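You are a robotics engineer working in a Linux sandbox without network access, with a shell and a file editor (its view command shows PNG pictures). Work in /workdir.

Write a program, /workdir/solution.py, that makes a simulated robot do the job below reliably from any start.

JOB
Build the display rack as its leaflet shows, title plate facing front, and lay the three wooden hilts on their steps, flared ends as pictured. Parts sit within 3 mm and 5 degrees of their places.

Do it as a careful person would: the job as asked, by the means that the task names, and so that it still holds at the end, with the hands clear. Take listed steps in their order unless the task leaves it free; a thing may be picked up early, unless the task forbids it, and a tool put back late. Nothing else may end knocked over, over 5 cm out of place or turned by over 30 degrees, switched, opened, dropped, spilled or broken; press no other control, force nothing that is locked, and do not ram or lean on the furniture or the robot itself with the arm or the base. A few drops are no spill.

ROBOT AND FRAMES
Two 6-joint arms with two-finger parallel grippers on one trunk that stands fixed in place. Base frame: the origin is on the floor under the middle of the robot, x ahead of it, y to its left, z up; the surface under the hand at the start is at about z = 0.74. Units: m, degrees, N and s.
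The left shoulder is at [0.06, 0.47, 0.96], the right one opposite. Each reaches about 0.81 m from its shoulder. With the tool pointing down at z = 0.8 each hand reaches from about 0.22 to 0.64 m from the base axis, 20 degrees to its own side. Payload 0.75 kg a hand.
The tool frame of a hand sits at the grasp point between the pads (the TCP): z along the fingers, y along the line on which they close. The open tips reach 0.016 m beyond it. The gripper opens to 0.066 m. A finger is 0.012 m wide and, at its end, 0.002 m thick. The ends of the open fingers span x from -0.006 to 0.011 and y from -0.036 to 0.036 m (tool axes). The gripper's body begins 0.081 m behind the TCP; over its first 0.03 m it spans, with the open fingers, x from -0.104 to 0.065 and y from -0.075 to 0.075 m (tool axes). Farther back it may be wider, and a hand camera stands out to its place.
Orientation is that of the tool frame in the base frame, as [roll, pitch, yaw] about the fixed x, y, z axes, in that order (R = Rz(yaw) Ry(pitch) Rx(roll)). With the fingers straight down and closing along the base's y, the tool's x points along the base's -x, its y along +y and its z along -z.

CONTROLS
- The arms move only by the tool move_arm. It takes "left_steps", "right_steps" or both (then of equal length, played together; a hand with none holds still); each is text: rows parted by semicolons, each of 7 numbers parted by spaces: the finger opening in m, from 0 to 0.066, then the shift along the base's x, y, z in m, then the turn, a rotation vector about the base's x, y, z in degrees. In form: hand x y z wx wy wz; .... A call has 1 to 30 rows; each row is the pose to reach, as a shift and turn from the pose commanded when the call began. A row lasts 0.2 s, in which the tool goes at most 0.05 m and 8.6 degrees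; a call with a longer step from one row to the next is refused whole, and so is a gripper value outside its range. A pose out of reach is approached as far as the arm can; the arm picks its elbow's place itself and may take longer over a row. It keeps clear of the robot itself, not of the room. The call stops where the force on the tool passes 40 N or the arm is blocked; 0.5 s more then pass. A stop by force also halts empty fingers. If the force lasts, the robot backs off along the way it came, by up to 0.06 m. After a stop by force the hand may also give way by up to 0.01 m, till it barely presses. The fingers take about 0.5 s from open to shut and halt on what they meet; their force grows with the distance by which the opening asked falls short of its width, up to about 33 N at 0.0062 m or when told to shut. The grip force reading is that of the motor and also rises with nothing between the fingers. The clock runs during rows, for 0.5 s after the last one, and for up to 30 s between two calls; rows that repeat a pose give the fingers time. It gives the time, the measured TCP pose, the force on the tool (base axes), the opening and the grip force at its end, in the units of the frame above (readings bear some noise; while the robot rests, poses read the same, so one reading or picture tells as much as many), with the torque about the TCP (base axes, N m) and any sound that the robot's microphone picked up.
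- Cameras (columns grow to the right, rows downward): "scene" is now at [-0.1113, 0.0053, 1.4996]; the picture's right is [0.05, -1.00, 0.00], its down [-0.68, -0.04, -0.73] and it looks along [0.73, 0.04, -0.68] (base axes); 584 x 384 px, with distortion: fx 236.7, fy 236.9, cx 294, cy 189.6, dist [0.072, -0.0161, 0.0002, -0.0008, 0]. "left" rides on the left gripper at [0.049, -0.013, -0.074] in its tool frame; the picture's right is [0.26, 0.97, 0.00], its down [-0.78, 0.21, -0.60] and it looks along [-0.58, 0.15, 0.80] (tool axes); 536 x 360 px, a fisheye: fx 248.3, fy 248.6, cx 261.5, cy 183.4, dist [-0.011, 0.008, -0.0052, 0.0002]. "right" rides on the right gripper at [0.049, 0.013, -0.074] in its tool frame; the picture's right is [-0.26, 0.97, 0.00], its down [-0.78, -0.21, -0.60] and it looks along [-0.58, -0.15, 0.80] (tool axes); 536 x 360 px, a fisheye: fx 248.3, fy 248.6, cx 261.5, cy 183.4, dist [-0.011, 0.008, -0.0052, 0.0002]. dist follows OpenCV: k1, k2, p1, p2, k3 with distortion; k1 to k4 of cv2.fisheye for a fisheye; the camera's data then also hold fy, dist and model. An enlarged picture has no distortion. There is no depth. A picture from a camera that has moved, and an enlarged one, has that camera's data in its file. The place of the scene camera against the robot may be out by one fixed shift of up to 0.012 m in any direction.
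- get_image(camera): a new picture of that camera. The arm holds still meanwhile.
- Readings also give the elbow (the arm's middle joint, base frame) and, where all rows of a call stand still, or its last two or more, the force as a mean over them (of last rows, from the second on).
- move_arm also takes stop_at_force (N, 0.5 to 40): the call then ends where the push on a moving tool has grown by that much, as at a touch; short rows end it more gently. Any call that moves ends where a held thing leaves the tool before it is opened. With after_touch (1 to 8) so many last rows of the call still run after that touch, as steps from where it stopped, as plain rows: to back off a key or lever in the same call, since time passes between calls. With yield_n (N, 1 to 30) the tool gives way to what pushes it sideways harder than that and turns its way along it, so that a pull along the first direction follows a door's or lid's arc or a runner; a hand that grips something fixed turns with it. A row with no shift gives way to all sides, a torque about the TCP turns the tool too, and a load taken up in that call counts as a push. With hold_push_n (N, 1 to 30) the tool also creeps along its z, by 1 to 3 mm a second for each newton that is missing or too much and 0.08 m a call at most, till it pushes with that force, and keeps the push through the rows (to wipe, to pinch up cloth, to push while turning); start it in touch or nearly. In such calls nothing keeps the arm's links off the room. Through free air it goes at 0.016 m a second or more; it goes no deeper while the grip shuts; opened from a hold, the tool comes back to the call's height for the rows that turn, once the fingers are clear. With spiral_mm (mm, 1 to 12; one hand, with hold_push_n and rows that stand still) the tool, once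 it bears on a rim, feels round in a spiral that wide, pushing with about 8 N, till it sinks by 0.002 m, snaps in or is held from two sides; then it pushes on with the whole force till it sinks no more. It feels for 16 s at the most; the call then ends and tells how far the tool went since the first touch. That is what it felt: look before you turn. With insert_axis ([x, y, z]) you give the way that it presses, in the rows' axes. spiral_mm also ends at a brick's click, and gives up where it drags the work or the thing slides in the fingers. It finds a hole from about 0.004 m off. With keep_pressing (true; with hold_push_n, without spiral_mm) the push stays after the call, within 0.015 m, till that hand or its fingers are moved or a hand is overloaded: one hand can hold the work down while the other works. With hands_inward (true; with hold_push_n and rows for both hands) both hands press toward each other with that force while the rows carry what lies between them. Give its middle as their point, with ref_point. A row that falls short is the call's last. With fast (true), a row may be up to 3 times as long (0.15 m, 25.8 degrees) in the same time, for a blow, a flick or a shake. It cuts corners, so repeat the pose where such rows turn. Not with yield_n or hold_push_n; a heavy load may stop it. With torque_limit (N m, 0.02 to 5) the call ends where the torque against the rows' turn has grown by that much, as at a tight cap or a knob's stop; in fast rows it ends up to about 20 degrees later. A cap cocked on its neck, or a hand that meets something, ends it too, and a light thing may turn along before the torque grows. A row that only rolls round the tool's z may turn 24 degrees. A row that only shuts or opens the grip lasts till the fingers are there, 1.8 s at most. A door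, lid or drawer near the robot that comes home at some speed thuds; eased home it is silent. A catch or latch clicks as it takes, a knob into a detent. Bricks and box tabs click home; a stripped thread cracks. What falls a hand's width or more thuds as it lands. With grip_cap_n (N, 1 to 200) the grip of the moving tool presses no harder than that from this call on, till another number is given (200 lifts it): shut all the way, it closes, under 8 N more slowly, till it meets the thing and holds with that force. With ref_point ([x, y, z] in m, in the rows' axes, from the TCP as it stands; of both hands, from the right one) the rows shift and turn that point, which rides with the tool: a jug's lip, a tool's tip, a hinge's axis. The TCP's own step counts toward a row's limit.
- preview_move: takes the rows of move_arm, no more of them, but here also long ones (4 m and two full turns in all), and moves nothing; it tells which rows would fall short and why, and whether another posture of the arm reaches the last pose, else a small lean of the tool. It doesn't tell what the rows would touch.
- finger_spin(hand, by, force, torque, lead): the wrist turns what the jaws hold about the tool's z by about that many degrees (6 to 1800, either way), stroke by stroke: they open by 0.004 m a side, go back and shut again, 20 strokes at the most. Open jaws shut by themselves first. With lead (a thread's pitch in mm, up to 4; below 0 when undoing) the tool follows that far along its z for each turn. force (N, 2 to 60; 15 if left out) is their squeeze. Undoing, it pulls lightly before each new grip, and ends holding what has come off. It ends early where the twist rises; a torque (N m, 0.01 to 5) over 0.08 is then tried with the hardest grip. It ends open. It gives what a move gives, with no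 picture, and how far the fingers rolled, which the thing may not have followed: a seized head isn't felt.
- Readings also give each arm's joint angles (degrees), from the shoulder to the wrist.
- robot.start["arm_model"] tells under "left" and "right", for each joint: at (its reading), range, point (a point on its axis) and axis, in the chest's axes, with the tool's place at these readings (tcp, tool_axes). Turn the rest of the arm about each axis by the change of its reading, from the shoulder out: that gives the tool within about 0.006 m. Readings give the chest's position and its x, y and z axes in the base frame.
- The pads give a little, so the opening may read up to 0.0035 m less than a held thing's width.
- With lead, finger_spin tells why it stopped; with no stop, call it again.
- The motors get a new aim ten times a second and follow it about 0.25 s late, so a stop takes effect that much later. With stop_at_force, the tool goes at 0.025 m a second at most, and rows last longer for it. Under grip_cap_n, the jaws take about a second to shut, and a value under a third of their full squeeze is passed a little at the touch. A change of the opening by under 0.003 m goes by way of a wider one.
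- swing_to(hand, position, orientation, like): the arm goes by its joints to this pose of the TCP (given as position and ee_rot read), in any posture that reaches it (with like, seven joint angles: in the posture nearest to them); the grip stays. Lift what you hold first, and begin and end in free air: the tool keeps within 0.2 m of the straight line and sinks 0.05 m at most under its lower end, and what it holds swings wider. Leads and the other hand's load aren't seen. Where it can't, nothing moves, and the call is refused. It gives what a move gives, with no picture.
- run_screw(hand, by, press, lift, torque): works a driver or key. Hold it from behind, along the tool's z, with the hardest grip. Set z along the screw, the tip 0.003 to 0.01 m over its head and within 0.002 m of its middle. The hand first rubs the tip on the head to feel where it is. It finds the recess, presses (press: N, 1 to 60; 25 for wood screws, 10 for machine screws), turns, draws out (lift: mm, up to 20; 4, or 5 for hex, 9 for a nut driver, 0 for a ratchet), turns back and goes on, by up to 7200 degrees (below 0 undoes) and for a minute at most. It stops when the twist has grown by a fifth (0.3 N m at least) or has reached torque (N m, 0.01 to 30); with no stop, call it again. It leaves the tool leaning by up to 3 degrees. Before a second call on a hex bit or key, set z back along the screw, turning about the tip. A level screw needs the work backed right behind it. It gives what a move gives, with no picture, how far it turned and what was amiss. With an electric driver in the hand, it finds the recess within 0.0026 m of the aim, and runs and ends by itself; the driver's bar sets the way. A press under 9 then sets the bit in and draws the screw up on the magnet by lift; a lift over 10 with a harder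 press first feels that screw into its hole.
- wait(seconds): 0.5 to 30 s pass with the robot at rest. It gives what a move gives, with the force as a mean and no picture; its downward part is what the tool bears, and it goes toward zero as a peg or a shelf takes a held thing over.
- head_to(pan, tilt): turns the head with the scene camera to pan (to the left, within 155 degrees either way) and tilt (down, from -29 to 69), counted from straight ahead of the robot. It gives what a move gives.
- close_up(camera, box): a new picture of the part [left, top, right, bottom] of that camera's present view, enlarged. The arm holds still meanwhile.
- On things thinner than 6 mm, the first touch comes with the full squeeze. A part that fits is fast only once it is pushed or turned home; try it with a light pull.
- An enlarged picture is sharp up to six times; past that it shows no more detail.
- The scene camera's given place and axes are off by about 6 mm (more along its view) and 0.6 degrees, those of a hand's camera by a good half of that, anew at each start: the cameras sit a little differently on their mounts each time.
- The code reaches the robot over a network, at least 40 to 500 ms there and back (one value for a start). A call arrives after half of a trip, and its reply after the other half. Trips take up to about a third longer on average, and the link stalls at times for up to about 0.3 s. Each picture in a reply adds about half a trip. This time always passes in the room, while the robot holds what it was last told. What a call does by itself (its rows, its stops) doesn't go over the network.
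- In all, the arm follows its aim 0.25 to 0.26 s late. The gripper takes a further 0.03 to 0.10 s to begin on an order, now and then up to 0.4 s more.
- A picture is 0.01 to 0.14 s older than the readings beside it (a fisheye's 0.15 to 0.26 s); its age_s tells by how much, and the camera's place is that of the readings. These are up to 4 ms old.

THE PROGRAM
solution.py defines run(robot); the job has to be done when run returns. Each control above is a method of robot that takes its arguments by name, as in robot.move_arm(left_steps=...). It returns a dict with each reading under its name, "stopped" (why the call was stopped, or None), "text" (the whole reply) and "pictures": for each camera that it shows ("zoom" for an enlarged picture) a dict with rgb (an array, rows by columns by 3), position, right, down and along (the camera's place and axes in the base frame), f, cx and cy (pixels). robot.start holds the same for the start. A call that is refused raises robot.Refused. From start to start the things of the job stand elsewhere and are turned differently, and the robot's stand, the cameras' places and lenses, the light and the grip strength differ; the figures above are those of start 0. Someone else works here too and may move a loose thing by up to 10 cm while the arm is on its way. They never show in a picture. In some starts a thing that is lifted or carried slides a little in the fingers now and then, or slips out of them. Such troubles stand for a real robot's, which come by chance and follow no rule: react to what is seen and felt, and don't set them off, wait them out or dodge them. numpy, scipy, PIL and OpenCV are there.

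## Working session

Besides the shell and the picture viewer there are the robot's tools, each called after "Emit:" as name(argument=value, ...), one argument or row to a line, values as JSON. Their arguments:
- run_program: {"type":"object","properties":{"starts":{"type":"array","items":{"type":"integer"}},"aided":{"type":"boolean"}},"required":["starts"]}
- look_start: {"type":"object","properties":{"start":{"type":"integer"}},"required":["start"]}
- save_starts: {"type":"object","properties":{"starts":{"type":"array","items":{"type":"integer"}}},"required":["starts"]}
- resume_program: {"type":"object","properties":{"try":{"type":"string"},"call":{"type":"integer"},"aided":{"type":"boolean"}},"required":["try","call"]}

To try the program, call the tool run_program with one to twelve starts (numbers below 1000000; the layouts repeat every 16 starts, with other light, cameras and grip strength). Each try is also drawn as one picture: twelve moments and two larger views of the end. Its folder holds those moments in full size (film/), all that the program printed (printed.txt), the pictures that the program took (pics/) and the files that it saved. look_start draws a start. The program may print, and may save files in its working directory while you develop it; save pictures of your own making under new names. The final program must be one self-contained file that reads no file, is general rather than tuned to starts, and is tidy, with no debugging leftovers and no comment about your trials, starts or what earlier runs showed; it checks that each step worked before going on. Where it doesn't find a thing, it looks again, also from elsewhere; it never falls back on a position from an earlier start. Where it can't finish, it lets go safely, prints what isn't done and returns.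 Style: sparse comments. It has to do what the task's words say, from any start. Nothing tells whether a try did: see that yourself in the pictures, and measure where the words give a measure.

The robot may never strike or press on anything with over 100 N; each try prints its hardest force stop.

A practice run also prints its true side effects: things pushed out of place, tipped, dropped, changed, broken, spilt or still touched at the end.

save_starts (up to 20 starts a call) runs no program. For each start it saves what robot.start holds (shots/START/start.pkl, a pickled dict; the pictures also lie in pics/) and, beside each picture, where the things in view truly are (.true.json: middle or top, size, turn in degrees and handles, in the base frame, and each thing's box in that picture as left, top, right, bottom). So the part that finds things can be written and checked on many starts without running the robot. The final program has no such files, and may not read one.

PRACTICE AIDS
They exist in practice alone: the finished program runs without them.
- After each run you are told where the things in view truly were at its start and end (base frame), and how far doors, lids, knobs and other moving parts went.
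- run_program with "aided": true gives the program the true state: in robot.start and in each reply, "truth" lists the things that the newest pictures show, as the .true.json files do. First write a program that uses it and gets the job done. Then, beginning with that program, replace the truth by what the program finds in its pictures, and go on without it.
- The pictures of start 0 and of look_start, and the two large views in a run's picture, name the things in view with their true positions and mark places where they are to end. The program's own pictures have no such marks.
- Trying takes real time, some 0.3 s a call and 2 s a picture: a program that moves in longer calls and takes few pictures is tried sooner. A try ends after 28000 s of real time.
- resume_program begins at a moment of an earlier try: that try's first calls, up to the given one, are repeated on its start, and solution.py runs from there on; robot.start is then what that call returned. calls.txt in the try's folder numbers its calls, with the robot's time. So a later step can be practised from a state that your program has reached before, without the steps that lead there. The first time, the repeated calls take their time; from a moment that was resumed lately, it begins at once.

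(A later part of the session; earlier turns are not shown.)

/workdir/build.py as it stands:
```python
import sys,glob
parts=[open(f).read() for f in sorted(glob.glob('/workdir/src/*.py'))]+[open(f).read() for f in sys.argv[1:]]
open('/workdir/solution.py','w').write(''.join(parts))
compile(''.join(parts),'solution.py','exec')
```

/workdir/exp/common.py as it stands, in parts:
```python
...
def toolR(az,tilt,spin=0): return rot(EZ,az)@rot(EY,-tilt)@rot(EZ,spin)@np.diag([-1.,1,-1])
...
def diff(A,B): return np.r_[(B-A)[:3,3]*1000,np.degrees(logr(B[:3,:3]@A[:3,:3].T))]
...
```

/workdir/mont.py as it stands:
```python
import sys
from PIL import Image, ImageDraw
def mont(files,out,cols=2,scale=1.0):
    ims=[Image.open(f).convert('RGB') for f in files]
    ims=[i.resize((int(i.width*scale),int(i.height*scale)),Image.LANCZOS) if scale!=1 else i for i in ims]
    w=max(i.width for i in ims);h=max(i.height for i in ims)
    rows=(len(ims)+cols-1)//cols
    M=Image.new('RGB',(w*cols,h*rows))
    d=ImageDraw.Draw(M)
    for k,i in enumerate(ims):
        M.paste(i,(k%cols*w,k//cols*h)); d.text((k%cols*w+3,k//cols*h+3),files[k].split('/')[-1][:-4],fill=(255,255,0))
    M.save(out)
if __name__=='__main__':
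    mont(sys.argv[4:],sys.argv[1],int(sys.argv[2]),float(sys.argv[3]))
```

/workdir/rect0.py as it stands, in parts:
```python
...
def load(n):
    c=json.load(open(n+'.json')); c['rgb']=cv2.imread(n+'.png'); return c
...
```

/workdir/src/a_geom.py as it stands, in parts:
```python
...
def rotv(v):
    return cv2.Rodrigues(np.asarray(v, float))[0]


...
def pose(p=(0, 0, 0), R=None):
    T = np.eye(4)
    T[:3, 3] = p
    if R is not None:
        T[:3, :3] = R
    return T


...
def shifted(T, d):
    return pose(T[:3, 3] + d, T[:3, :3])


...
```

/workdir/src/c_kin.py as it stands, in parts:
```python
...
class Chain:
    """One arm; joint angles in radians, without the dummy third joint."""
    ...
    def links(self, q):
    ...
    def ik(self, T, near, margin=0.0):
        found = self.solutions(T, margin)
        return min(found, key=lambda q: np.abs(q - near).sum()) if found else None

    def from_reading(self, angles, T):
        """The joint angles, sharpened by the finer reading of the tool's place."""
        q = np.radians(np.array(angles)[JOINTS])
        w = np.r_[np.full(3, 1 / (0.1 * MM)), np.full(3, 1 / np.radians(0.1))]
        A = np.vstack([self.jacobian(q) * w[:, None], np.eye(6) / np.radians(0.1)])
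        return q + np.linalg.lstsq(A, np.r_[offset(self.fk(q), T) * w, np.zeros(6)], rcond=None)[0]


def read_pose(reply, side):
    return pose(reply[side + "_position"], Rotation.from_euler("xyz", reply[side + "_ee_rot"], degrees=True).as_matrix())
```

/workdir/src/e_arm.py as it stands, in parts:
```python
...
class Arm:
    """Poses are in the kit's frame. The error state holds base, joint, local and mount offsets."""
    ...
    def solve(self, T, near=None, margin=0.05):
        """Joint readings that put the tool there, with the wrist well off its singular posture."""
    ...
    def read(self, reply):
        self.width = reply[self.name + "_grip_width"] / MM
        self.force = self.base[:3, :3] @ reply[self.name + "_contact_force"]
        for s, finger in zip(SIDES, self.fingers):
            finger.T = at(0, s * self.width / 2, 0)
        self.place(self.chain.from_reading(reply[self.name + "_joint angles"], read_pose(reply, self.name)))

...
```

```bash
cd /workdir; cut -c1-330 runs/011_start1/printed.txt | sed 's/array//g; s/  */ /g' | head -90
```

```text
scene (np.float64(0.6779119450559531), 631)
look 5 [ 0.71 807. ] cam [17.77 10.97 -9.37 1.1 -2.26 3.28] [] 2.1s
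look 7 [ 0.74 746. ] cam [ 1.69 1.33 0.6 -0.22 0.07 -0.14] [('upright', ([ 0.82, 160. ]), ([ 0.09, 0.17, 0.07, 0.02, -0.05, -0.09]), ([0.18, 0.13, 0.15, 0.1 , 0.09, 0.1 ]))] 0.6s
look 10 [ 0.55 1323. ] cam [ 0.2 -0.73 -1.32 0.48 0.11 0.23] [('upright', ([ 0.49, 542. ]), ([-0.17, -0.2 , 0.41, 0.06, -0.14, 0.01]), ([0.16, 0.15, 0.11, 0.15, 0.11, 0.11]))] 1.0s
 at grasp [ 0.62 0.89 -0.58 0.04 0.13 0.22]
 at grasp [ 0.12 -0.42 -0.97 -0.22 0.22 0.02]
 grip 18.2 24.3 [ 0.93 -0.72 -0.4 -0.23 -0.05 -0.15] 29.8
look 18 [ 0.67 1420. ] cam [ 0. 0.26 0.94 -0.26 -0.13 -0.14] [('upright', ([ 0.68, 558. ]), ([-1.48, 0.09, 0.63, 0.01, 0.31, 0. ]), ([0.11, 0.19, 0.07, 0.19, 0.09, 0.12]))] 1.2s
look 21 [ 0.74 1058. ] cam [ 0.5 0.18 0.81 0.2 -0.1 -0. ] [('upright', ([ 0.74, 556. ]), ([-0.06, -0.05, -0.07, -0.06, 0.08, -0.02]), ([0.1 , 0.16, 0.06, 0.16, 0.08, 0.1 ]))] 1.1s
look 25 [ 0.72 927. ] cam [-0.69 0.28 -0.05 0.05 0.05 0.04] [('upright', ([ 0.73, 562. ]), ([-0.1 , -0.06, 0.1 , -0.04, 0.11, -0.04]), ([0.1 , 0.17, 0.07, 0.16, 0.08, 0.11]))] 0.8s
 in hand [ 21.36 0.09 43.69 0.05 -164.44 -0.06]
 aim [ 0.06 0.3 -2.05 0.21 -0.02 0.11] [-0.39 -0.9 -0.73 -0.26 0.01 0.09] F [ 3.11 -4.29 -0.39]
TRIAL plain 0 0 0 -> [ 1.34 0.6 9.51 0.02 -0.28 0.16] F [ 0.52 -1.08 2.3 ] None 1.4s 18.2
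look 32 [ 0.71 916. ] cam [-0.33 -0.43 0.36 -0. -0.03 -0. ] [('upright', ([ 0.71, 563. ]), ([-0.5 , -0.08, 0.13, -0.34, 0.9 , -0.09]), ([0.1 , 0.17, 0.07, 0.16, 0.08, 0.11]))] 0.8s
 in hand [ 21.86 -0.02 43.43 0.12 -163.51 -0.58]
 aim [ 1.58 0.2 2.11 -0.33 0.15 -0.07] [ 0.02 -0.15 2.39 -0.16 -0.16 0.16] F [ 2.81 -2.29 0.1 ]
TRIAL plain 0 0 0 -> [ 0.03 0.78 13.68 0.13 -0.32 0.15] F [-1.7 2.3 1.1] None 1.5s 18.2
look 39 [ 0.72 917. ] cam [-0. 0.05 -0.05 0.03 0.05 0.03] [('upright', ([ 0.71, 562. ]), ([-0.07, -0.21, 0.06, -0.21, 0.01, -0.04]), ([0.1 , 0.17, 0.07, 0.16, 0.08, 0.12]))] 0.9s
 in hand [ 21.9 -0.19 43.34 0.13 -163.51 -0.86]
 aim [-0.63 -1.28 2.95 -0.16 -0.05 -0.41] [ 1.95 -0.63 4.62 -0.36 -0.71 0.15] F [ 1.91 -0.28 1.69]
TRIAL plain 0 1.5 0 -> [-0.09 0.61 9.5 -0.25 -0.05 0.15] F [ 0.21 -0.49 1.9 ] None 1.8s 18.2
look 46 [ 0.69 1013. ] cam [-0.17 -0.73 0.15 0.06 0.08 0.07] [('upright', ([ 0.71, 567. ]), ([ 0.54, -0.12, -0.17, -0.28, -0.92, 0.05]), ([0.1 , 0.17, 0.07, 0.16, 0.08, 0.11]))] 0.9s
 in hand [ 21.43 -0.27 43.65 -0. -164.43 -1.22]
 aim [ 0.38 -1.38 7.6 -0.43 -0.58 -0.11] [ 0.53 -0.33 0.97 -0.15 0.09 0.19] F [-6.32 5.48 0.9 ]
 touch [ 1.64 0.15 14.64 -0.45 -0.25 -0.05] [-0.79 0.71 2.9 ]
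TRIAL wiggle 0 1.5 0 -> [-1.91 0.63 10.52 -0.22 -0. 0.01] F [-6.92 6.08 0.3 ] None 8.0s 18.4
look 54 [ 0.52 959. ] cam [-0.05 0.35 -0.04 -0.02 -0.05 0.02] [('upright', ([ 0.38, 570. ]), ([ 0.3 , -0.29, -1.82, -0.38, -0.38, 0.86]), ([0.1 , 0.16, 0.08, 0.15, 0.1 , 0.11]))] 0.8s
 in hand [ 21.63 -0.59 45.47 -1.32 -164.79 -1.61]
 aim [ 2.51 -2.14 6.06 -0.63 -0.36 0.34] [ 3.92 -2.72 7.3 -0.78 -0.71 0.07] F [-0.5 0.2 1.1]
 touch [ 6.64 -1.14 16.94 -0.64 -1.08 0.76] [ 4.64 -2.95 5.39]
TRIAL wiggle 1.5 0 1 -> [-3.02 -0.21 8.78 0.29 0.24 0.77] F [-7.73 6.87 -0.1 ] None 8.4s 18.4
look 62 [ 0.51 1011. ] cam [-0.15 0.31 0.18 0.03 0.05 0.01] [('upright', ([ 0.38, 569. ]), ([ 0.68, -0.09, -0.1 , -0.27, -0.81, 0.27]), ([0.1 , 0.16, 0.08, 0.15, 0.1 , 0.12]))] 0.8s
 in hand [ 21.02 -0.65 45.75 -1.78 -165.59 -1.93]
 aim [ 0.02 -0.1 2.99 -0.15 -0.35 -0.12] [ 2.6 -2.92 6.72 -0.76 -0.76 -0.17] F [-5.72 5.68 0.5 ]
 ['the left tool went since the first touch: [-0.0003, -0.0007, -0.0022]']
TRIAL spiral 0 1.5 0 -> [11.87 -4.26 10.18 -2.1 -2.22 0.69] F [0.53 0.94 6.49] None 18.8s 18.4
look 69 [ 0.55 975. ] cam [ 0.46 -1.04 1.62 -0.13 -0.09 0. ] [('upright', ([ 0.45, 565. ]), ([-0.4 , 0.54, 2.64, 0.67, 1.08, -1.11]), ([0.11, 0.17, 0.09, 0.16, 0.1 , 0.12]))] 0.8s
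 in hand [ 20.81 -0.17 43.13 -0.01 -164.49 -1.22]
 aim [-1.02 0.45 -5.24 0.37 0.4 -0.48] [-0.59 -0.32 0.83 0.05 0.16 -0.45] F [ 8.42 -9.29 -2.99]
 ['the left tool went since the first touch: [0.0, -0.0008, -0.0022]']
TRIAL spiral 1.5 0 1 -> [ 5.89 -6.43 9.09 -2.2 -2.2 0.07] F [ 2.36 -3.14 9.01] None 18.8s 18.4
look 76 [ 0.52 940. ] cam [-0.59 0.52 -0.34 0.05 0.08 0.02] [('upright', ([ 0.43, 549. ]), ([-1.23, 0.1 , 2.67, 0.16, 1.63, -0.11]), ([0.11, 0.18, 0.1 , 0.17, 0.1 , 0.13]))] 0.8s
 in hand [ 21.28 0.02 40.23 0.18 -162.86 -0.96]
 aim [ 3.68 2.9 -0.36 0.04 0.3 0.47] [ 0.28 0.1 0.58 0.16 -0.33 0.1 ] F [ 6.72 -8.19 -2.89]
 ['the left tool went since the first touch: [-0.0001, -0.0033, -0.0021]']
TRIAL spiral 0 0 0 -> [ 6.08 -7.93 10.19 -1.6 -2.52 -0.76] F [ 4.07 -4.13 10. ] None 18.8s 18.3
look 83 [ 0.33 967. ] cam [-0.09 0.35 0.16 0.18 0.08 0.06] [('upright', ([ 0.1, 425. ]), ([-0.75, -0.6 , 3.41, 1.66, -3.12, -0.27]), ([0.41, 0.37, 0.29, 0.33, 0.26, 0.28]))] 0.8s
upright [ 5.41 -8.83 13.58 0.05 -5.64 -0.97]
saddle 0.011034000224186779 [-0.15 0.39 0.01]
look 85 [ 0.71 573. ] cam [ 0.56 1.29 0.94 0. 0.06 -0.06] [('saddle', ([ 0.85, 73. ]), ([ 0.55, -0. , 0.08, 0. , -0. , 0.36]), ([0.15, 0.13, 0.18, 0.1 , 0.1 , 0.23]))] 0.7s
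look 88 [ 0.68 858. ] cam [ 0.06 -0.4 0.41 0.05 -0.06 -0.07] [('saddle', ([ 0.74, 280. ]), ([ 0.11, 0.15, 0.37, -0.1 , -0.2 , -0.04]), ([0.14, 0.09, 0.18, 0.22, 0.19, 0.12]))] 0.9s
 at grasp [-1.61 1.87 -3.89 0.3 0.67 -0.17]
 at grasp [-0.99 -0.77 0.15 -0.28 0. -0.05]
 grip 15.299999999999999 25.4 [-1.3 -0.16 -0.07 -0.07 0.11 -0.18] 174.1
look 96 [ 0.67 889. ] cam [-0.18 -0.24 -0.15 -0.03 0.03 -0.08] [('saddle', ([ 0.71, 268. ]), ([ 1.16, 0.4 , -0.04, -0.25, -0.24, -0. ]), ([0.15, 0.11, 0.15, 0.35, 0.22, 0.12]))] 1.1s
look 99 [ 0.53 1228. ] cam [-0.11 0.23 -0.82 0.05 -0.04 0.1 ] [('saddle', ([ 0.74, 292. ]), ([ 0.02, 0.1 , -0.06, 0.44, -0. , 0.03]), ([0.13, 0.07, 0.14, 0.24, 0.18, 0.12])), ('upright', ([ 0.15, 231. ]), ([-1.45, 1.36, -2.16, -0.33, 2.15, 1.73]), ([0.4 , 0.33, 0.34, 0.31, 0.26, 0.
look 103 [ 0.49 1033. ] cam [0.9 0.16 0.09 0.04 0.1 0.14] [('saddle', ([ 0.71, 258. ]), ([-0.07, -0.05, 0.05, -0. , 0.11, 0.01]), ([0.13, 0.09, 0.14, 0.27, 0.18, 0.12])), ('upright', ([ 0.18, 294. ]), ([-0.66, 0.42, 0.03, -1.43, -0.5 , 0.39]), ([0.41, 0.29, 0.36, 0.25, 0.3 , 0.22]))
 in hand [ 2.69 0.46 18.16 -0.02 -170.16 0.33]
 aim [ -1.05 2.43 -11.59 0.99 0.86 0.03] [-0.17 0.39 0.96 -0.16 0.01 -0.07] F [ 8.12 -8.88 -1.89]
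TRIAL plain 0 0 0 -> [ 0.64 0.74 11.24 -0.35 -0.28 0.32] F [-2.91 4.59 0.89] None 1.4s 15.299999999999999
look 110 [ 0.48 1052. ] cam [-0.08 -0.2 0.37 -0. -0.12 -0.08] [('saddle', ([ 0.73, 257. ]), ([-0. , 0. , -0.01, -0.02, 0.01, 0.03]), ([0.13, 0.09, 0.14, 0.28, 0.18, 0.12])), ('upright', ([ 0.16, 297. ]), ([ 0.08, -0.19, 0.13, -0.7 , 0.08, 1.04]), ([0.43, 0.28, 0.36, 0.24, 0.29, 0
 in hand [ 2.74 0.45 18.19 -0.07 -170.13 0.28]
 aim [ 0.82 -2.63 2.79 -0.21 -0.28 -0.43] [ 1.42 -0.18 1.56 -0.29 -0.3 0.07] F [ 2.92 -3.28 2.1 ]
TRIAL plain 0 0 0 -> [ 1.21 -0.98 9.58 -0.58 -0.27 0.29] F [-0.69 0.31 2.1 ] None 1.6s 15.299999999999999
look 117 [ 0.49 1045. ] cam [-0.02 0.18 -0.19 -0.01 -0.05 0.01] [('saddle', ([ 0.72, 257. ]), ([-0.01, -0. , 0.02, 0.01, -0.02, 0.01]), ([0.13, 0.09, 0.14, 0.29, 0.18, 0.12])), ('upright', ([ 0.13, 288. ]), ([ 0.82, 0.05, -2.95, -0.38, 1.3 , -0.59]), ([0.45, 0.27, 0.26, 0.25, 0.33, 0
 in hand [ 2.77 0.44 18.18 -0.07 -170.14 0.31]
 aim [ 1.96 -0.3 8.08 -0.39 -0.46 0.11] [ 1.82 -0.65 2.38 -0.09 -0.13 0.11] F [-1.4 2.31 2.39]
TRIAL plain 0 1 0 -> [ 1.12 0.37 4.97 -0.14 -0.12 -0.05] F [ 1.41 -0.78 1.8 ] None 1.6s 15.299999999999999
look 124 [ 0.48 1032. ] cam [ 0.04 -0.05 -0.04 -0. -0.01 -0.02] [('saddle', ([ 0.72, 257. ]), ([-0.01, -0. , 0. , -0.02, 0.01, -0. ]), ([0.13, 0.09, 0.14, 0.29, 0.18, 0.12])), ('upright', ([ 0.1, 284. ]), ([ 0.48, 0.11, -0.36, -0.24, 0.86, 0.01]), ([0.46, 0.28, 0.35, 0.27, 0.36, 0.2
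 in hand [ 2.78 0.43 18.18 -0.07 -170.12 0.27]
 aim [-0.77 -2.77 9.03 -0.71 -0.63 -0.42] [ 0.87 -0.74 -0.59 -0.07 -0.05 -0.28] F [-3.41 2.99 0.2 ]
TRIAL plain -1 0 0 -> [ 0.33 -1.31 5.7 -0.23 -0.19 -0.27] F [ 0.21 -0.39 2.3 ] None 1.4s 15.299999999999999
look 131 [ 0.51 1070. ] cam [ 0.26 -0.18 -0.18 -0.02 0.06 0.04] [('saddle', ([ 0.74, 278. ]), ([ 0.05, 0.06, -0.05, 0.12, -0.01, -0.05]), ([0.13, 0.07, 0.14, 0.23, 0.18, 0.12])), ('upright', ([ 0.18, 305. ]), ([ 0.06, -0. , -2.69, -1.46, 1.81, 0.26]), ([0.46, 0.27, 0.25, 0.23, 0.34, 0
 in hand [ 2.73 0.51 18.24 0.02 -170.13 0.44]
 aim [ 1.48 0.21 5.85 -0.18 -0.25 -0.24] [ 2.27 -1.03 2.74 -0.49 -0.45 -0.3 ] F [ 1.01 -0.59 1.6 ]
 touch [ 1.8 1.17 7.84 -0.38 -0.26 0.23] [1.01 0.22 2.79]
TRIAL wiggle 0 1.5 0 -> [-2.82 3.03 -3.04 0.77 0.84 0.28] F [-4.22 4.68 -1.11] None 8.0s 15.299999999999999
look 139 [ 0.46 1107. ] cam [-0.32 0.7 0.27 0.07 -0.05 0.04] [('saddle', ([ 0.73, 259. ]), ([ 0. , -0.03, -0.03, -0.1 , -0.01, 0.05]), ([0.13, 0.09, 0.14, 0.27, 0.18, 0.12])), ('upright', ([ 0.15, 394. ]), ([-1.06, 0.12, -2.13, -0.51, -0.17, 0.17]), ([0.48, 0.25, 0.25, 0.22, 0.39, 0
 in hand [ 2.76 0.44 18.25 -0.05 -170.13 0.31]
 aim [ 0.2 -1.36 1.57 -0.23 -0.02 -0.3 ] [-0.24 -0.34 1.35 -0.18 0.02 0.04] F [-1.2 2.3 0.99]
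 touch [-0.57 -1.26 12.43 -0.55 -0.21 2.05] [0.51 0.22 2.8 ]
TRIAL wiggle -1.5 0 2 -> [-4.16 1.85 1.13 0.37 0.71 2.22] F [-3.32 3.57 -2.2 ] None 8.1s 15.299999999999999
look 147 [ 0.46 1111. ] cam [ 0.65 -0.96 0.41 0.15 0.41 -0. ] [('saddle', ([ 0.74, 259. ]), ([ 0.02, -0.01, 0. , -0.05, -0.03, -0. ]), ([0.13, 0.09, 0.14, 0.29, 0.18, 0.12])), ('upright', ([ 0.13, 399. ]), ([-1.37, 0.14, -0.61, -0.69, -1.2 , -0.8 ]), ([0.52, 0.26, 0.32, 0.22, 0.41, 0
 in hand [ 2.63 0.48 18.22 -0.07 -170.19 0.24]
 aim [ 1.28 -1.13 1.34 -0.25 -0.2 -0.03] [ 1.25 -0.2 2.94 -0.14 -0.35 -0.12] F [ 0.51 -1.09 1.2 ]
 ['the left tool went since the first touch: [-0.0004, -0.0022, -0.0111]', 'stopped in row 10 (left hand): it sank and bears again, or is held from two sides; the commanded pose is now the measured one']
TRIAL spiral 0 1.5 0 -> [ 2.96 -4.23 -51.92 -1.28 -1.53 -0.16] F [-3.1 2.3 1.4] stopped in row 10 (left hand): it sank and bears again, or is held from two sides; the commanded pose is now the measured one 7.1s 15.299999999999999
look 154 [ 0.51 1031. ] cam [ 0.04 0.4 -0.17 -0.08 -0.2 0.04] [('saddle', ([ 0.73, 262. ]), ([-0.02, -0.01, 0.05, -0.04, 0.2 , 0.07]), ([0.13, 0.09, 0.14, 0.29, 0.18, 0.12])), ('upright', ([ 0.24, 320. ]), ([ 0.14, -0.23, -0.58, -0.32, 0.08, 0.33]), ([0.53, 0.25, 0.3 , 0.22, 0.44, 0
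 in hand [ 2.72 0.43 18.19 -0.17 -169.97 0.18]
 aim [ 0.14 -3.71 9.44 -0.68 -0.55 -0.35] [ 1.54 -3.94 6.13 -0.76 -0.6 -0.02] F [ 0.92 -1.48 2.5 ]
```

```bash
cd /workdir; R=runs/011_start1; ./py mont.py tmp/a.png 4 0.8 $R/o_018.png $R/o_021.png $R/o_025.png $R/o_054.png $R/o_088.png $R/o_096.png $R/pics/019_zoom.png $R/pics/097_zoom.png; cat > tmp/g.py <<'E'
from dev import *
L=pickle.load(open('runs/011_start1/log.pkl','rb'))
st=pickle.load(open('shots/1/start.pkl','rb')); c=Chain(st['arm_model']['left'],[0,0,0.96])
T=read_pose(st,'left'); q=c.from_reading(st['left_joint angles'],T); aim=q; i=0
for n,k,o in L:
    if n=='look': continue
    i+=1
    if n!='move_arm' or 'left_steps' not in k: continue
    rows=np.array([[float(x) for x in r.split()] for r in k['left_steps'].split(';')]); r=rows[-1]
    T=pose(T[:3,3]+r[1:4],rotv(np.radians(r[4:]))@T[:3,:3]); a=c.ik(T,aim); q2=c.from_reading(o['left_joint angles'],read_pose(o,'left'))
    if 'hold_push_n' in k: break
    TT,ax,pt=c.links(q2); tau=np.cross(ax,TT[:3,3]-pt)@np.array(o['left_contact_force'])+ax@np.array(o['left_torque'])
    print(i,len(rows),'%.1f'%o['time'],'dq',np.degrees(q2-q)[:3],'aim-q',np.degrees(a-q2),'tau',tau[:3],'q',np.degrees(q2[:3]).round())
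    aim,q=a,q2
E
./py tmp/g.py
```

```text
2 12 9.1 dq [-74.65 -18.85  12.24] aim-q [ 0.   -0.67  0.87 -0.78 -0.68  0.1 ] tau [ 0.2  -0.26 -1.69] q [-47. -29. 113.]
4 23 16.7 dq [ 87.36  51.08 -34.26] aim-q [ 0.03  0.04 -0.77  0.18 -0.1   0.2 ] tau [-0.16  0.41  2.38] q [40. 22. 79.]
6 5 20.7 dq [-7.66  4.16  9.55] aim-q [-0.3   0.3  -0.3   0.38  0.25  0.15] tau [ 0.17 -0.78 -0.36] q [32. 27. 88.]
8 6 23.3 dq [-0.6   6.22 -0.11] aim-q [-0.43  0.39 -1.35  0.26  0.44 -0.26] tau [-0.14  0.26  1.81] q [32. 33. 88.]
11 3 25.7 dq [-0.57  2.81 -1.14] aim-q [-0.28  0.24 -1.24  0.07  0.24  0.05] tau [-0.36  0.73  2.61] q [31. 36. 87.]
12 2 26.6 dq [0.04 0.02 0.23] aim-q [ 0.11 -0.67 -0.88  0.31  0.68 -0.27] tau [-0.14  0.16 -1.82] q [31. 36. 87.]
13 2 27.6 dq [-0.02 -0.02  0.  ] aim-q [ 0.22 -0.81 -1.36  0.54  0.63 -0.44] tau [-0.12  1.68  0.89] q [31. 36. 87.]
14 2 28.6 dq [ 0.02  0.03 -0.22] aim-q [ 0.31 -0.99 -1.27  0.09  0.45 -0.12] tau [-0.1   1.59  0.97] q [31. 36. 87.]
15 2 29.8 dq [ 0.02 -0.04 -0.  ] aim-q [ 0.29 -0.95 -1.27  0.27  0.65 -0.09] tau [-0.45 -0.78 -1.53] q [31. 36. 87.]
16 5 31.3 dq [ 0.06 -3.49 -1.6 ] aim-q [ 0.3  -1.38 -1.54  0.33  0.77 -0.74] tau [-0.56  2.68  1.36] q [31. 32. 85.]
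19 7 35.5 dq [ 16.31   9.92 -20.57] aim-q [-0.05  0.21 -1.61  0.24  0.47  0.08] tau [-0.79  1.64  3.3 ] q [48. 42. 65.]
22 2 37.8 dq [ 0.    0.08 -0.13] aim-q [-0.09  0.13 -1.46  0.3   0.39 -0.01] tau [-1.23  1.23  2.98] q [48. 42. 65.]
23 3 39.0 dq [-0.01  1.76  1.01] aim-q [-0.29  0.32 -1.01  0.28  0.61  0.41] tau [ 0.17 -0.85 -0.34] q [48. 44. 66.]
26 2 41.0 dq [-0.    0.56  0.49] aim-q [-0.35  0.12 -1.06  0.45  0.5   0.03] tau [-0.25 -0.03  1.33] q [48. 44. 66.]
27 2 42.0 dq [-0.04 -0.03  0.39] aim-q [-0.36 -0.13 -1.22  0.31  0.81 -0.3 ] tau [ 0.5  -0.32 -1.33] q [48. 44. 67.]
28 4 43.4 dq [-0.07  0.61  0.28] aim-q [-0.32  0.36 -1.17  0.52  0.82 -0.15] tau [ 0.34 -1.34 -0.95] q [48. 45. 67.]
29 3 44.5 dq [ 0.02 -0.02 -0.83] aim-q [-0.24 -1.59 -1.51  0.59  1.1  -0.32] tau [0.33 3.03 0.84] q [48. 45. 66.]
30 2 45.5 dq [ 0.06 -1.13 -0.17] aim-q [-0.04 -1.6  -1.27  0.71  0.65 -0.6 ] tau [ 0.11  1.97 -0.21] q [48. 44. 66.]
33 2 47.6 dq [ 0.03 -0.09  0.79] aim-q [ 0.35 -0.54 -0.86  0.02  0.56  0.28] tau [-0.07 -0.29 -1.54] q [48. 44. 67.]
34 2 48.7 dq [0.31 0.03 0.56] aim-q [ 0.32 -0.21 -1.03  0.07  0.58  0.06] tau [-0.1  -0.38 -0.98] q [48. 44. 67.]
35 5 50.2 dq [0.07 0.43 0.38] aim-q [ 0.04  0.27 -1.09  0.41  0.34 -0.07] tau [-0.25 -0.12  0.65] q [48. 44. 68.]
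36 2 51.2 dq [ 0.01  0.03 -0.67] aim-q [ 0.1  -1.42 -1.26  0.49  0.25 -0.53] tau [-0.18  2.3   0.99] q [48. 44. 67.]
37 2 52.2 dq [ 0.03 -0.75  0.06] aim-q [-0.33 -1.58 -0.74  0.56  0.52 -0.46] tau [ 1.2   0.16 -2.56] q [48. 44. 67.]
40 2 54.3 dq [-0.09 -0.05  0.16] aim-q [-0.43 -0.31 -0.8   0.18  0.36  0.24] tau [ 0.48 -0.77 -1.44] q [48. 43. 67.]
41 2 55.2 dq [-0.06 -0.02  0.43] aim-q [-0.46  0.26 -1.07  0.61  0.65 -0.2 ] tau [-0.59 -1.05 -0.89] q [48. 43. 68.]
42 6 57.0 dq [-0.02  1.17  0.15] aim-q [-0.48  0.26 -0.91  0.54  0.7  -0.43] tau [ 0.04 -1.08 -0.69] q [48. 45. 68.]
43 3 58.2 dq [ 0.01 -0.06 -0.78] aim-q [-0.39 -1.69 -1.29  0.6   1.03 -0.4 ] tau [-0.24  3.24  0.62] q [48. 45. 67.]
44 2 59.2 dq [ 0.01 -1.17 -0.21] aim-q [-0.49 -1.59 -1.23  0.48  0.41 -0.42] tau [ 0.34  1.9  -0.44] q [48. 43. 67.]
47 2 61.3 dq [-0.11 -0.06 -0.47] aim-q [-0.59  0.23 -1.74  0.75  0.76 -0.59] tau [-0.82  1.15  2.99] q [48. 43. 66.]
48 2 62.2 dq [-0.22  1.21 -0.44] aim-q [-0.51  0.19 -1.47  0.55  0.32 -0.53] tau [0.13 0.62 2.27] q [48. 45. 66.]
49 4 63.6 dq [-0.01  0.18  0.4 ] aim-q [-0.06  0.43 -1.04  0.37  0.55 -0.01] tau [ 0.13 -1.34 -0.42] q [48. 45. 66.]
50 30 70.2 dq [0.23 0.06 0.7 ] aim-q [-0.3   0.37 -1.74  0.46  0.88 -0.43] tau [0.23 0.91 2.55] q [48. 45. 67.]
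51 3 71.4 dq [ 0.12  0.01 -0.78] aim-q [-0.33 -1.5  -1.59  0.57  1.1  -0.71] tau [-0.01  2.78  0.5 ] q [48. 45. 66.]
52 2 72.3 dq [-0.31 -0.04 -1.85] aim-q [-0.4  -1.67 -1.47  0.35  0.54  0.12] tau [0.39 2.35 1.06] q [48. 45. 64.]
55 2 74.4 dq [-0.02 -0.05 -0.69] aim-q [-0.17 -0.4  -1.22  0.43  0.33 -0.56] tau [-0.17  1.33  2.69] q [48. 45. 64.]
56 2 75.3 dq [-0.01  0.1   0.22] aim-q [-0.    0.07 -0.68  0.35  0.43 -0.53] tau [ 0.   -0.52 -0.16] q [48. 45. 64.]
57 6 77.1 dq [-0.06  0.34  0.91] aim-q [ 0.16  0.59 -0.85  0.81  1.21 -0.07] tau [-0.5  -3.61 -3.13] q [48. 45. 65.]
58 30 83.7 dq [0.53 0.47 0.57] aim-q [-0.36  0.12 -1.42  0.42  0.59 -0.35] tau [0.19 1.29 2.99] q [48. 46. 65.]
59 3 84.9 dq [ 0.01  0.06 -0.56] aim-q [-0.28 -1.5  -1.6   0.29  1.43 -0.47] tau [0.92 2.8  0.46] q [48. 46. 65.]
60 3 86.0 dq [-0.34 -1.27  0.07] aim-q [-0.43 -1.76 -0.79  0.1   0.26 -0.54] tau [ 0.48  1.21 -0.53] q [48. 44. 65.]
63 2 88.0 dq [-0.13 -0.07 -0.  ] aim-q [-0.51 -0.28 -1.92  0.55  0.62 -0.7 ] tau [-0.1   1.67  2.23] q [48. 44. 65.]
64 2 89.0 dq [-0.05  0.12 -0.32] aim-q [-0.54  0.35 -1.88  0.62  0.79 -0.5 ] tau [-0.2   0.74  2.25] q [48. 44. 65.]Traceback (most recent call last):
  File "/workdir/mont.py", line 14, in <module>
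    mont(sys.argv[4:],sys.argv[1],int(sys.argv[2]),float(sys.argv[3]))
    ~~~~^^^^^^^^^^^^^^^^^^^^^^^^^^^^^^^^^^^^^^^^^^^^^^^^^^^^^^^^^^^^^^
  File "/workdir/mont.py", line 4, in mont
    ims=[Image.open(f).convert('RGB') for f in files]
         ~~~~~~~~~~^^^
    fp = builtins.open(filename, "rb")
FileNotFoundError: [Errno 2] No such file or directory: 'runs/011_start1/pics/019_zoom.png'
```

View /workdir/tmp/a.png

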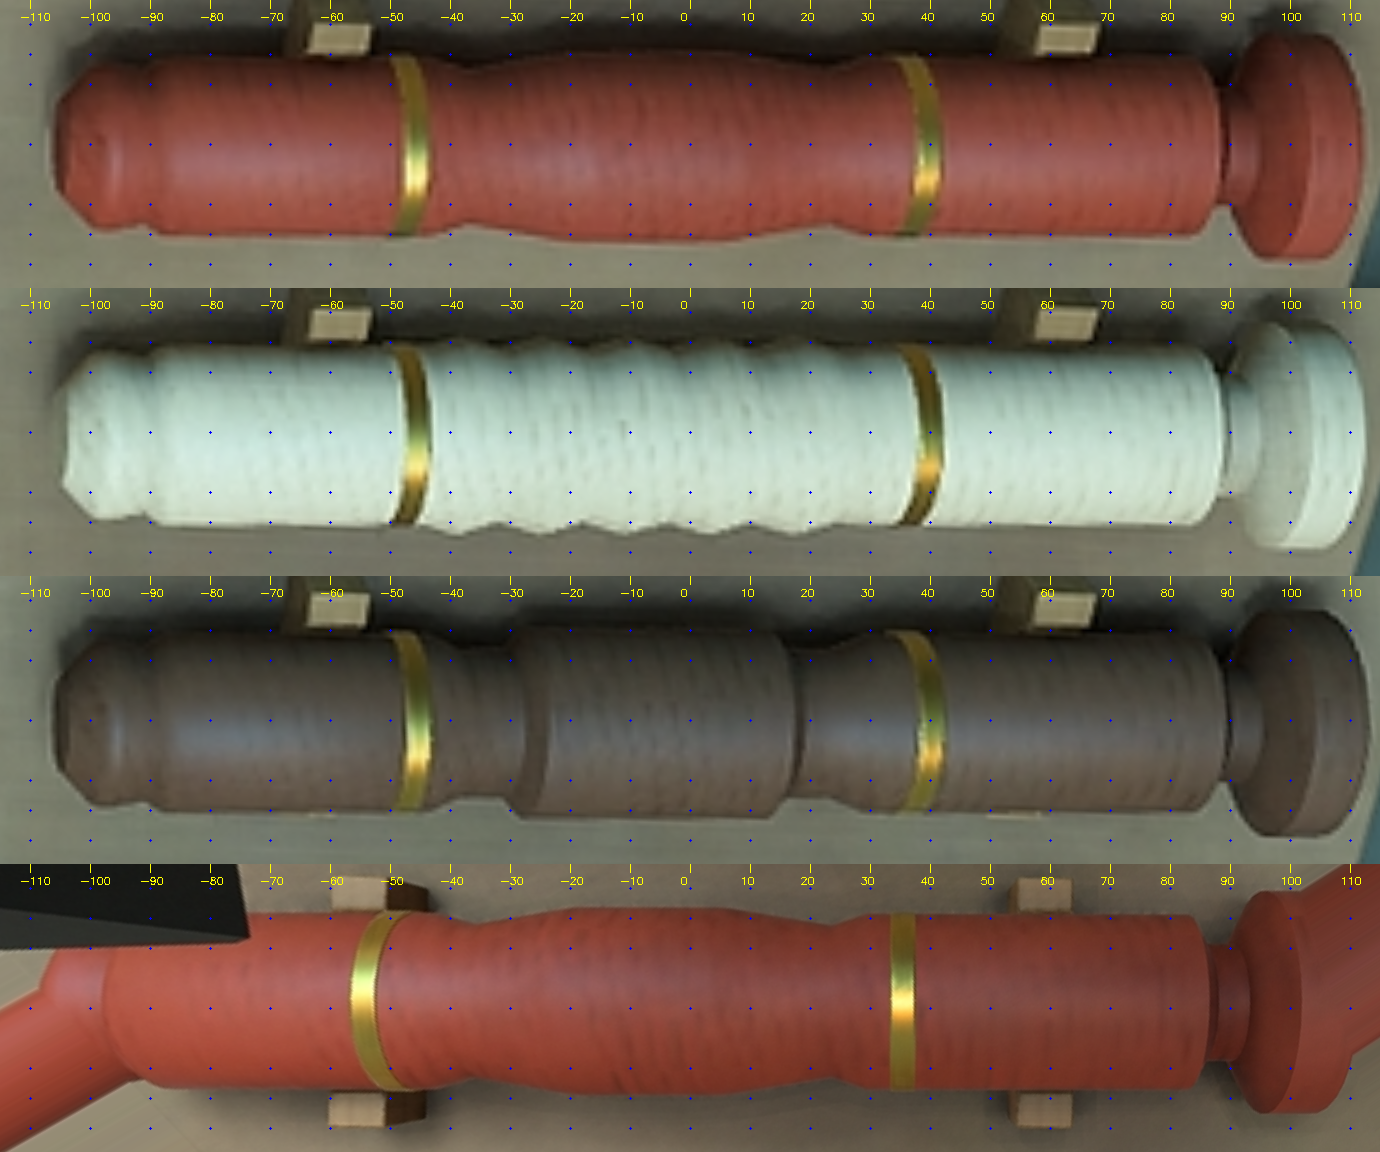

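```bash
cd /workdir; rm -f tmp/a.png; R=runs/011_start1; ls $R/pics/*.png | sed 's/.*\///; s/.png//' | tr '\n' ' '; Z=($R/pics/*zoom.png); ./py mont.py tmp/a.png 4 0.8 $R/o_018.png $R/o_021.png $R/o_025.png $R/o_054.png ${Z[1]} $R/o_088.png $R/o_096.png ${Z[13]}
```

```text
000_left 000_right 000_scene 004_scene 007_left 009_left 012_left 013_zoom 021_left 022_zoom 025_left 026_zoom 029_left 030_zoom 037_left 038_zoom 045_left 046_zoom 053_left 054_zoom 063_left 064_zoom 073_left 074_zoom 082_left 083_zoom 090_left 091_zoom 098_left 099_zoom 102_left 104_left 105_zoom 113_left 114_zoom 116_left 117_zoom 121_left 122_zoom 128_left 129_zoom 136_left 137_zoom 143_left 144_zoom 151_left 152_zoom 160_left 161_zoom 169_left 170_zoom 177_left 178_zoom 185_left 186_zoom 193_left 194_zoom 
```

View /workdir/tmp/a.png

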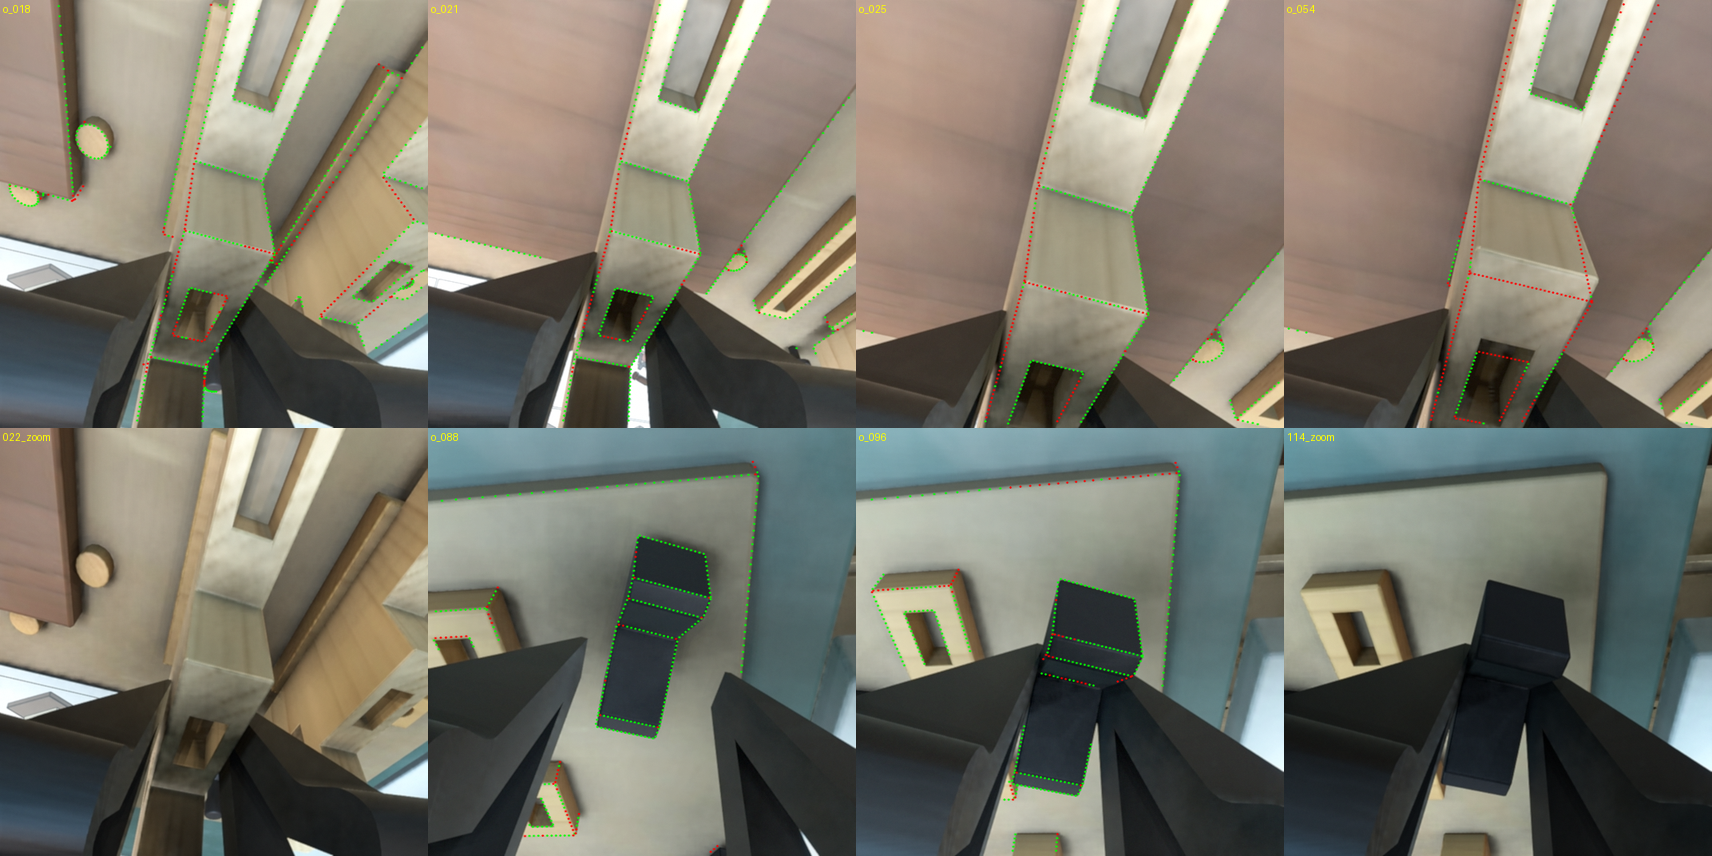

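```bash
cd /workdir; cat > exp/e2.py <<'E'

def body(robot):
    arm=Arm(robot,1); T=pose([0.48,0.12,0.87],toolR(0,15)); q0=arm.solve(T)
    def swing(T):
        q=arm.solve(T); like=np.degrees(np.insert(q,2,0))
        return robot.swing_to(hand='left',position=list(map(float,T[:3,3])),orientation=list(map(float,Rotation.from_matrix(T[:3,:3]).as_euler('xyz',degrees=True))),like=list(map(float,like)))
    def rec(tag,r):
        arm.read(r); print(tag,'%.1f'%r['time'],np.degrees(arm.q-q0),diff(T,arm.tool.world)[:3],r['left_contact_force'],r['stopped'] or '')
    robot.move_arm(right_steps=';'.join('0.066 0 %f 0 0 0 0'%(-0.04*k) for k in range(1,10)))
    rec('swing',swing(T)); Z='0.066 0 0 0 0 0 0'
    for i in range(2): rec('wait',robot.wait(seconds=1))
    for i in range(6): rec('zero1',robot.move_arm(left_steps=Z))
    for i in range(4): rec('zero10',robot.move_arm(left_steps=';'.join([Z]*10)))
    for i in range(4): rec('other',robot.move_arm(right_steps=Z))
    for i in range(5): rec('swing0',swing(T))
    for i in range(6): rec('swingdown',swing(shifted(T,[0,0,-0.002*(i+1)])))
    for i in range(6): rec('force',robot.move_arm(left_steps='0.066 0 0 -0.002 0 0 0',stop_at_force=20))
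    for i in range(6): rec('plain',robot.move_arm(left_steps='0.066 0 0 -0.002 0 0 0'))
    for i in range(4): rec('yield',robot.move_arm(left_steps='0.066 0 0 -0.002 0 0 0',yield_n=10))
E
./py build.py exp/common.py exp/e2.py
```

```text
(no output)
```

Emit:
run_program(
  starts=[1],
)

```text
start 1: the program ran to its end; ended at 46 s after 45 calls; force stops 0; side effects: none; picture: runs/012_start1/film.png
truly, at the start (base frame, m): stepped upright middle [0.513, 0.225, 0.805], turned -90.0 degrees; stepped upright middle [0.513, 0.295, 0.805], turned -90.0 degrees; oak tie rail middle [0.615, -0.359, 0.759], turned -44.0 degrees; locking peg middle [0.66, 0.275, 0.782], turned -118.0 degrees; locking peg middle [0.614, 0.29, 0.782], turned -1.0 degrees; hilt saddle middle [0.351, 0.307, 0.767], turned 170.0 degrees; hilt saddle middle [0.307, 0.403, 0.767], turned 70.0 degrees; hilt saddle middle [0.449, 0.425, 0.767], turned -119.0 degrees; hilt saddle middle [0.654, 0.337, 0.767], turned 129.0 degrees; hilt saddle middle [0.302, 0.153, 0.767], turned 149.0 degrees; hilt saddle middle [0.532, 0.411, 0.767], turned -62.0 degrees; brass title plate middle [0.303, 0.01, 0.767], turned -90.0 degrees; cream wooden hilt middle [0.408, -0.3, 0.774], turned -90.0 degrees; red wooden hilt middle [0.483, -0.3, 0.774], turned -90.0 degrees; brown wooden hilt middle [0.333, -0.3, 0.774], turned -90.0 degrees; walnut plinth middle [0.455, 0.01, 0.761], turned -90.0 degrees
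truly, at the end (base frame, m): stepped upright middle [0.513, 0.225, 0.805], turned -90.0 degrees; stepped upright middle [0.513, 0.295, 0.805], turned -90.0 degrees; oak tie rail middle [0.615, -0.359, 0.759], turned -44.0 degrees; locking peg middle [0.66, 0.275, 0.782], turned -118.0 degrees; locking peg middle [0.614, 0.29, 0.782], turned -1.0 degrees; hilt saddle middle [0.351, 0.307, 0.767], turned 170.0 degrees; hilt saddle middle [0.307, 0.403, 0.767], turned 70.0 degrees; hilt saddle middle [0.449, 0.425, 0.767], turned -119.0 degrees; hilt saddle middle [0.654, 0.337, 0.767], turned 129.0 degrees; hilt saddle middle [0.302, 0.153, 0.767], turned 149.0 degrees; hilt saddle middle [0.532, 0.411, 0.767], turned -62.0 degrees; brass title plate middle [0.303, 0.01, 0.767], turned -90.0 degrees; cream wooden hilt middle [0.408, -0.3, 0.774], turned -90.0 degrees; red wooden hilt middle [0.483, -0.3, 0.774], turned -90.0 degrees; brown wooden hilt middle [0.333, -0.3, 0.774], turned -90.0 degrees; walnut plinth middle [0.455, 0.01, 0.761], turned -90.0 degrees
12  0.77  0.49  0.12  0.14 -0.26] [ -2.62   3.62 -10.09] [-2.7, 1.7, 0.1] 
swing0 25.9 [-0.12  0.78  0.49  0.12  0.13 -0.25] [ -2.62   3.62 -10.19] [-2.3, 3.1, 0.3] 
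swing0 26.7 [-0.12  0.78  0.49  0.12  0.13 -0.25] [ -2.62   3.62 -10.19] [-2.5, 2.4, 2.2] 
swing0 27.4 [-0.12  0.78  0.49  0.12  0.13 -0.25] [ -2.62   3.62 -10.19] [-1.6, 1.6, 0.9] 
swing0 28.2 [-0.11  0.8   0.46  0.13  0.14 -0.25] [ -2.61   3.51 -10.3 ] [-1.7, 2.8, 0.5] 
swing0 29.0 [-0.11  0.8   0.46  0.13  0.14 -0.25] [ -2.61   3.51 -10.3 ] [-0.9, 2.2, -0.3] 
swingdown 29.8 [-0.12  0.78  0.5   0.12  0.04 -0.25] [ -2.5   3.4 -10.3] [-1.4, 1.8, 1.2] 
swingdown 30.6 [-0.12  0.82  0.54  0.12 -0.22 -0.24] [ -2.1   2.9 -10.7] [-1.1, 1.7, 2.8] 
swingdown 31.3 [-0.12  0.98  0.52  0.09 -0.56 -0.17] [ -1.4    2.19 -11.9 ] [0.7, 0.5, 2.7] 
swingdown 32.1 [-0.12  1.02  0.84  0.04 -1.04 -0.08] [ -1.5   2.3 -13.8] [0.4, 0.5, 3.0] 
swingdown 32.9 [-0.11  1.21  0.89  0.02 -1.19 -0.05] [ -1.59   2.29 -15.7 ] [-0.2, 0.0, 2.9] 
swingdown 33.6 [-0.11  1.42  0.89  0.01 -1.45 -0.03] [ -1.31   1.91 -17.6 ] [0.2, -0.6, 2.6] 
force 34.4 [-0.11  1.48  1.12 -0.09 -1.72  0.13] [ -1.5   2.3 -19.2] [1.3, -0.1, 2.6] 
force 35.2 [-0.12  1.54  1.36 -0.09 -2.01  0.15] [ -1.8   2.6 -20.9] [1.9, 0.6, 2.7] 
force 35.9 [-0.11  1.74  1.41 -0.12 -2.32  0.18] [ -1.6    2.2  -22.91] [1.6, -0.6, 2.5] 
force 36.7 [-0.12  2.02  1.44 -0.17 -2.65  0.27] [ -1.2    2.   -25.49] [1.5, -0.3, 1.9] 
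force 37.5 [-0.12  2.09  1.64 -0.26 -2.92  0.47] [ -1.3   2.3 -27. ] [0.5, -1.0, 3.6] 
force 38.3 [-0.09  2.24  1.84 -0.25 -3.13  0.51] [ -2.09   2.51 -29.49] [0.0, 2.5, 2.5] 
plain 39.1 [-0.12  2.44  1.87 -0.28 -3.39  0.57] [ -1.7   2.5 -31.4] [1.7, 0.5, 2.0] 
plain 39.9 [-0.12  2.61  1.94 -0.27 -3.64  0.54] [ -1.7   2.3 -33.2] [1.2, -0.4, 2.4] 
plain 40.6 [-0.11  2.87  2.02 -0.38 -3.99  0.66] [ -1.5    2.2  -35.81] [0.7, -0.8, 1.7] 
plain 41.4 [-0.09  3.04  2.1  -0.37 -4.26  0.73] [ -1.61   1.91 -37.69] [0.5, -0.7, 2.0] 
plain 42.2 [-0.09  3.23  2.14 -0.42 -4.45  0.77] [ -1.6    1.9  -39.59] [0.9, -0.6, 1.9] 
plain 42.9 [-0.11  3.41  2.21 -0.45 -4.69  0.84] [ -1.48   1.99 -41.5 ] [0.8, -0.4, 2.5] 
yield 43.7 [-0.12  3.59  2.22 -0.47 -4.92  0.96] [ -1.2   1.9 -43.2] [0.9, -0.1, 3.3] 
yield 44.5 [-0.1   3.74  2.27 -0.52 -5.1   1.  ] [ -1.29   1.8  -44.8 ] [1.1, -0.3, 3.0] 
yield 45.2 [-0.11  3.92  2.34 -0.54 -5.33  1.08] [ -1.3   1.8 -46.7] [0.6, -0.6, 2.4] 
yield 46.0 [-0.11  4.14  2.4  -0.57 -5.6   1.16] [ -1.29   1.79 -49.  ] [0.5, -0.2, 3.0]
```

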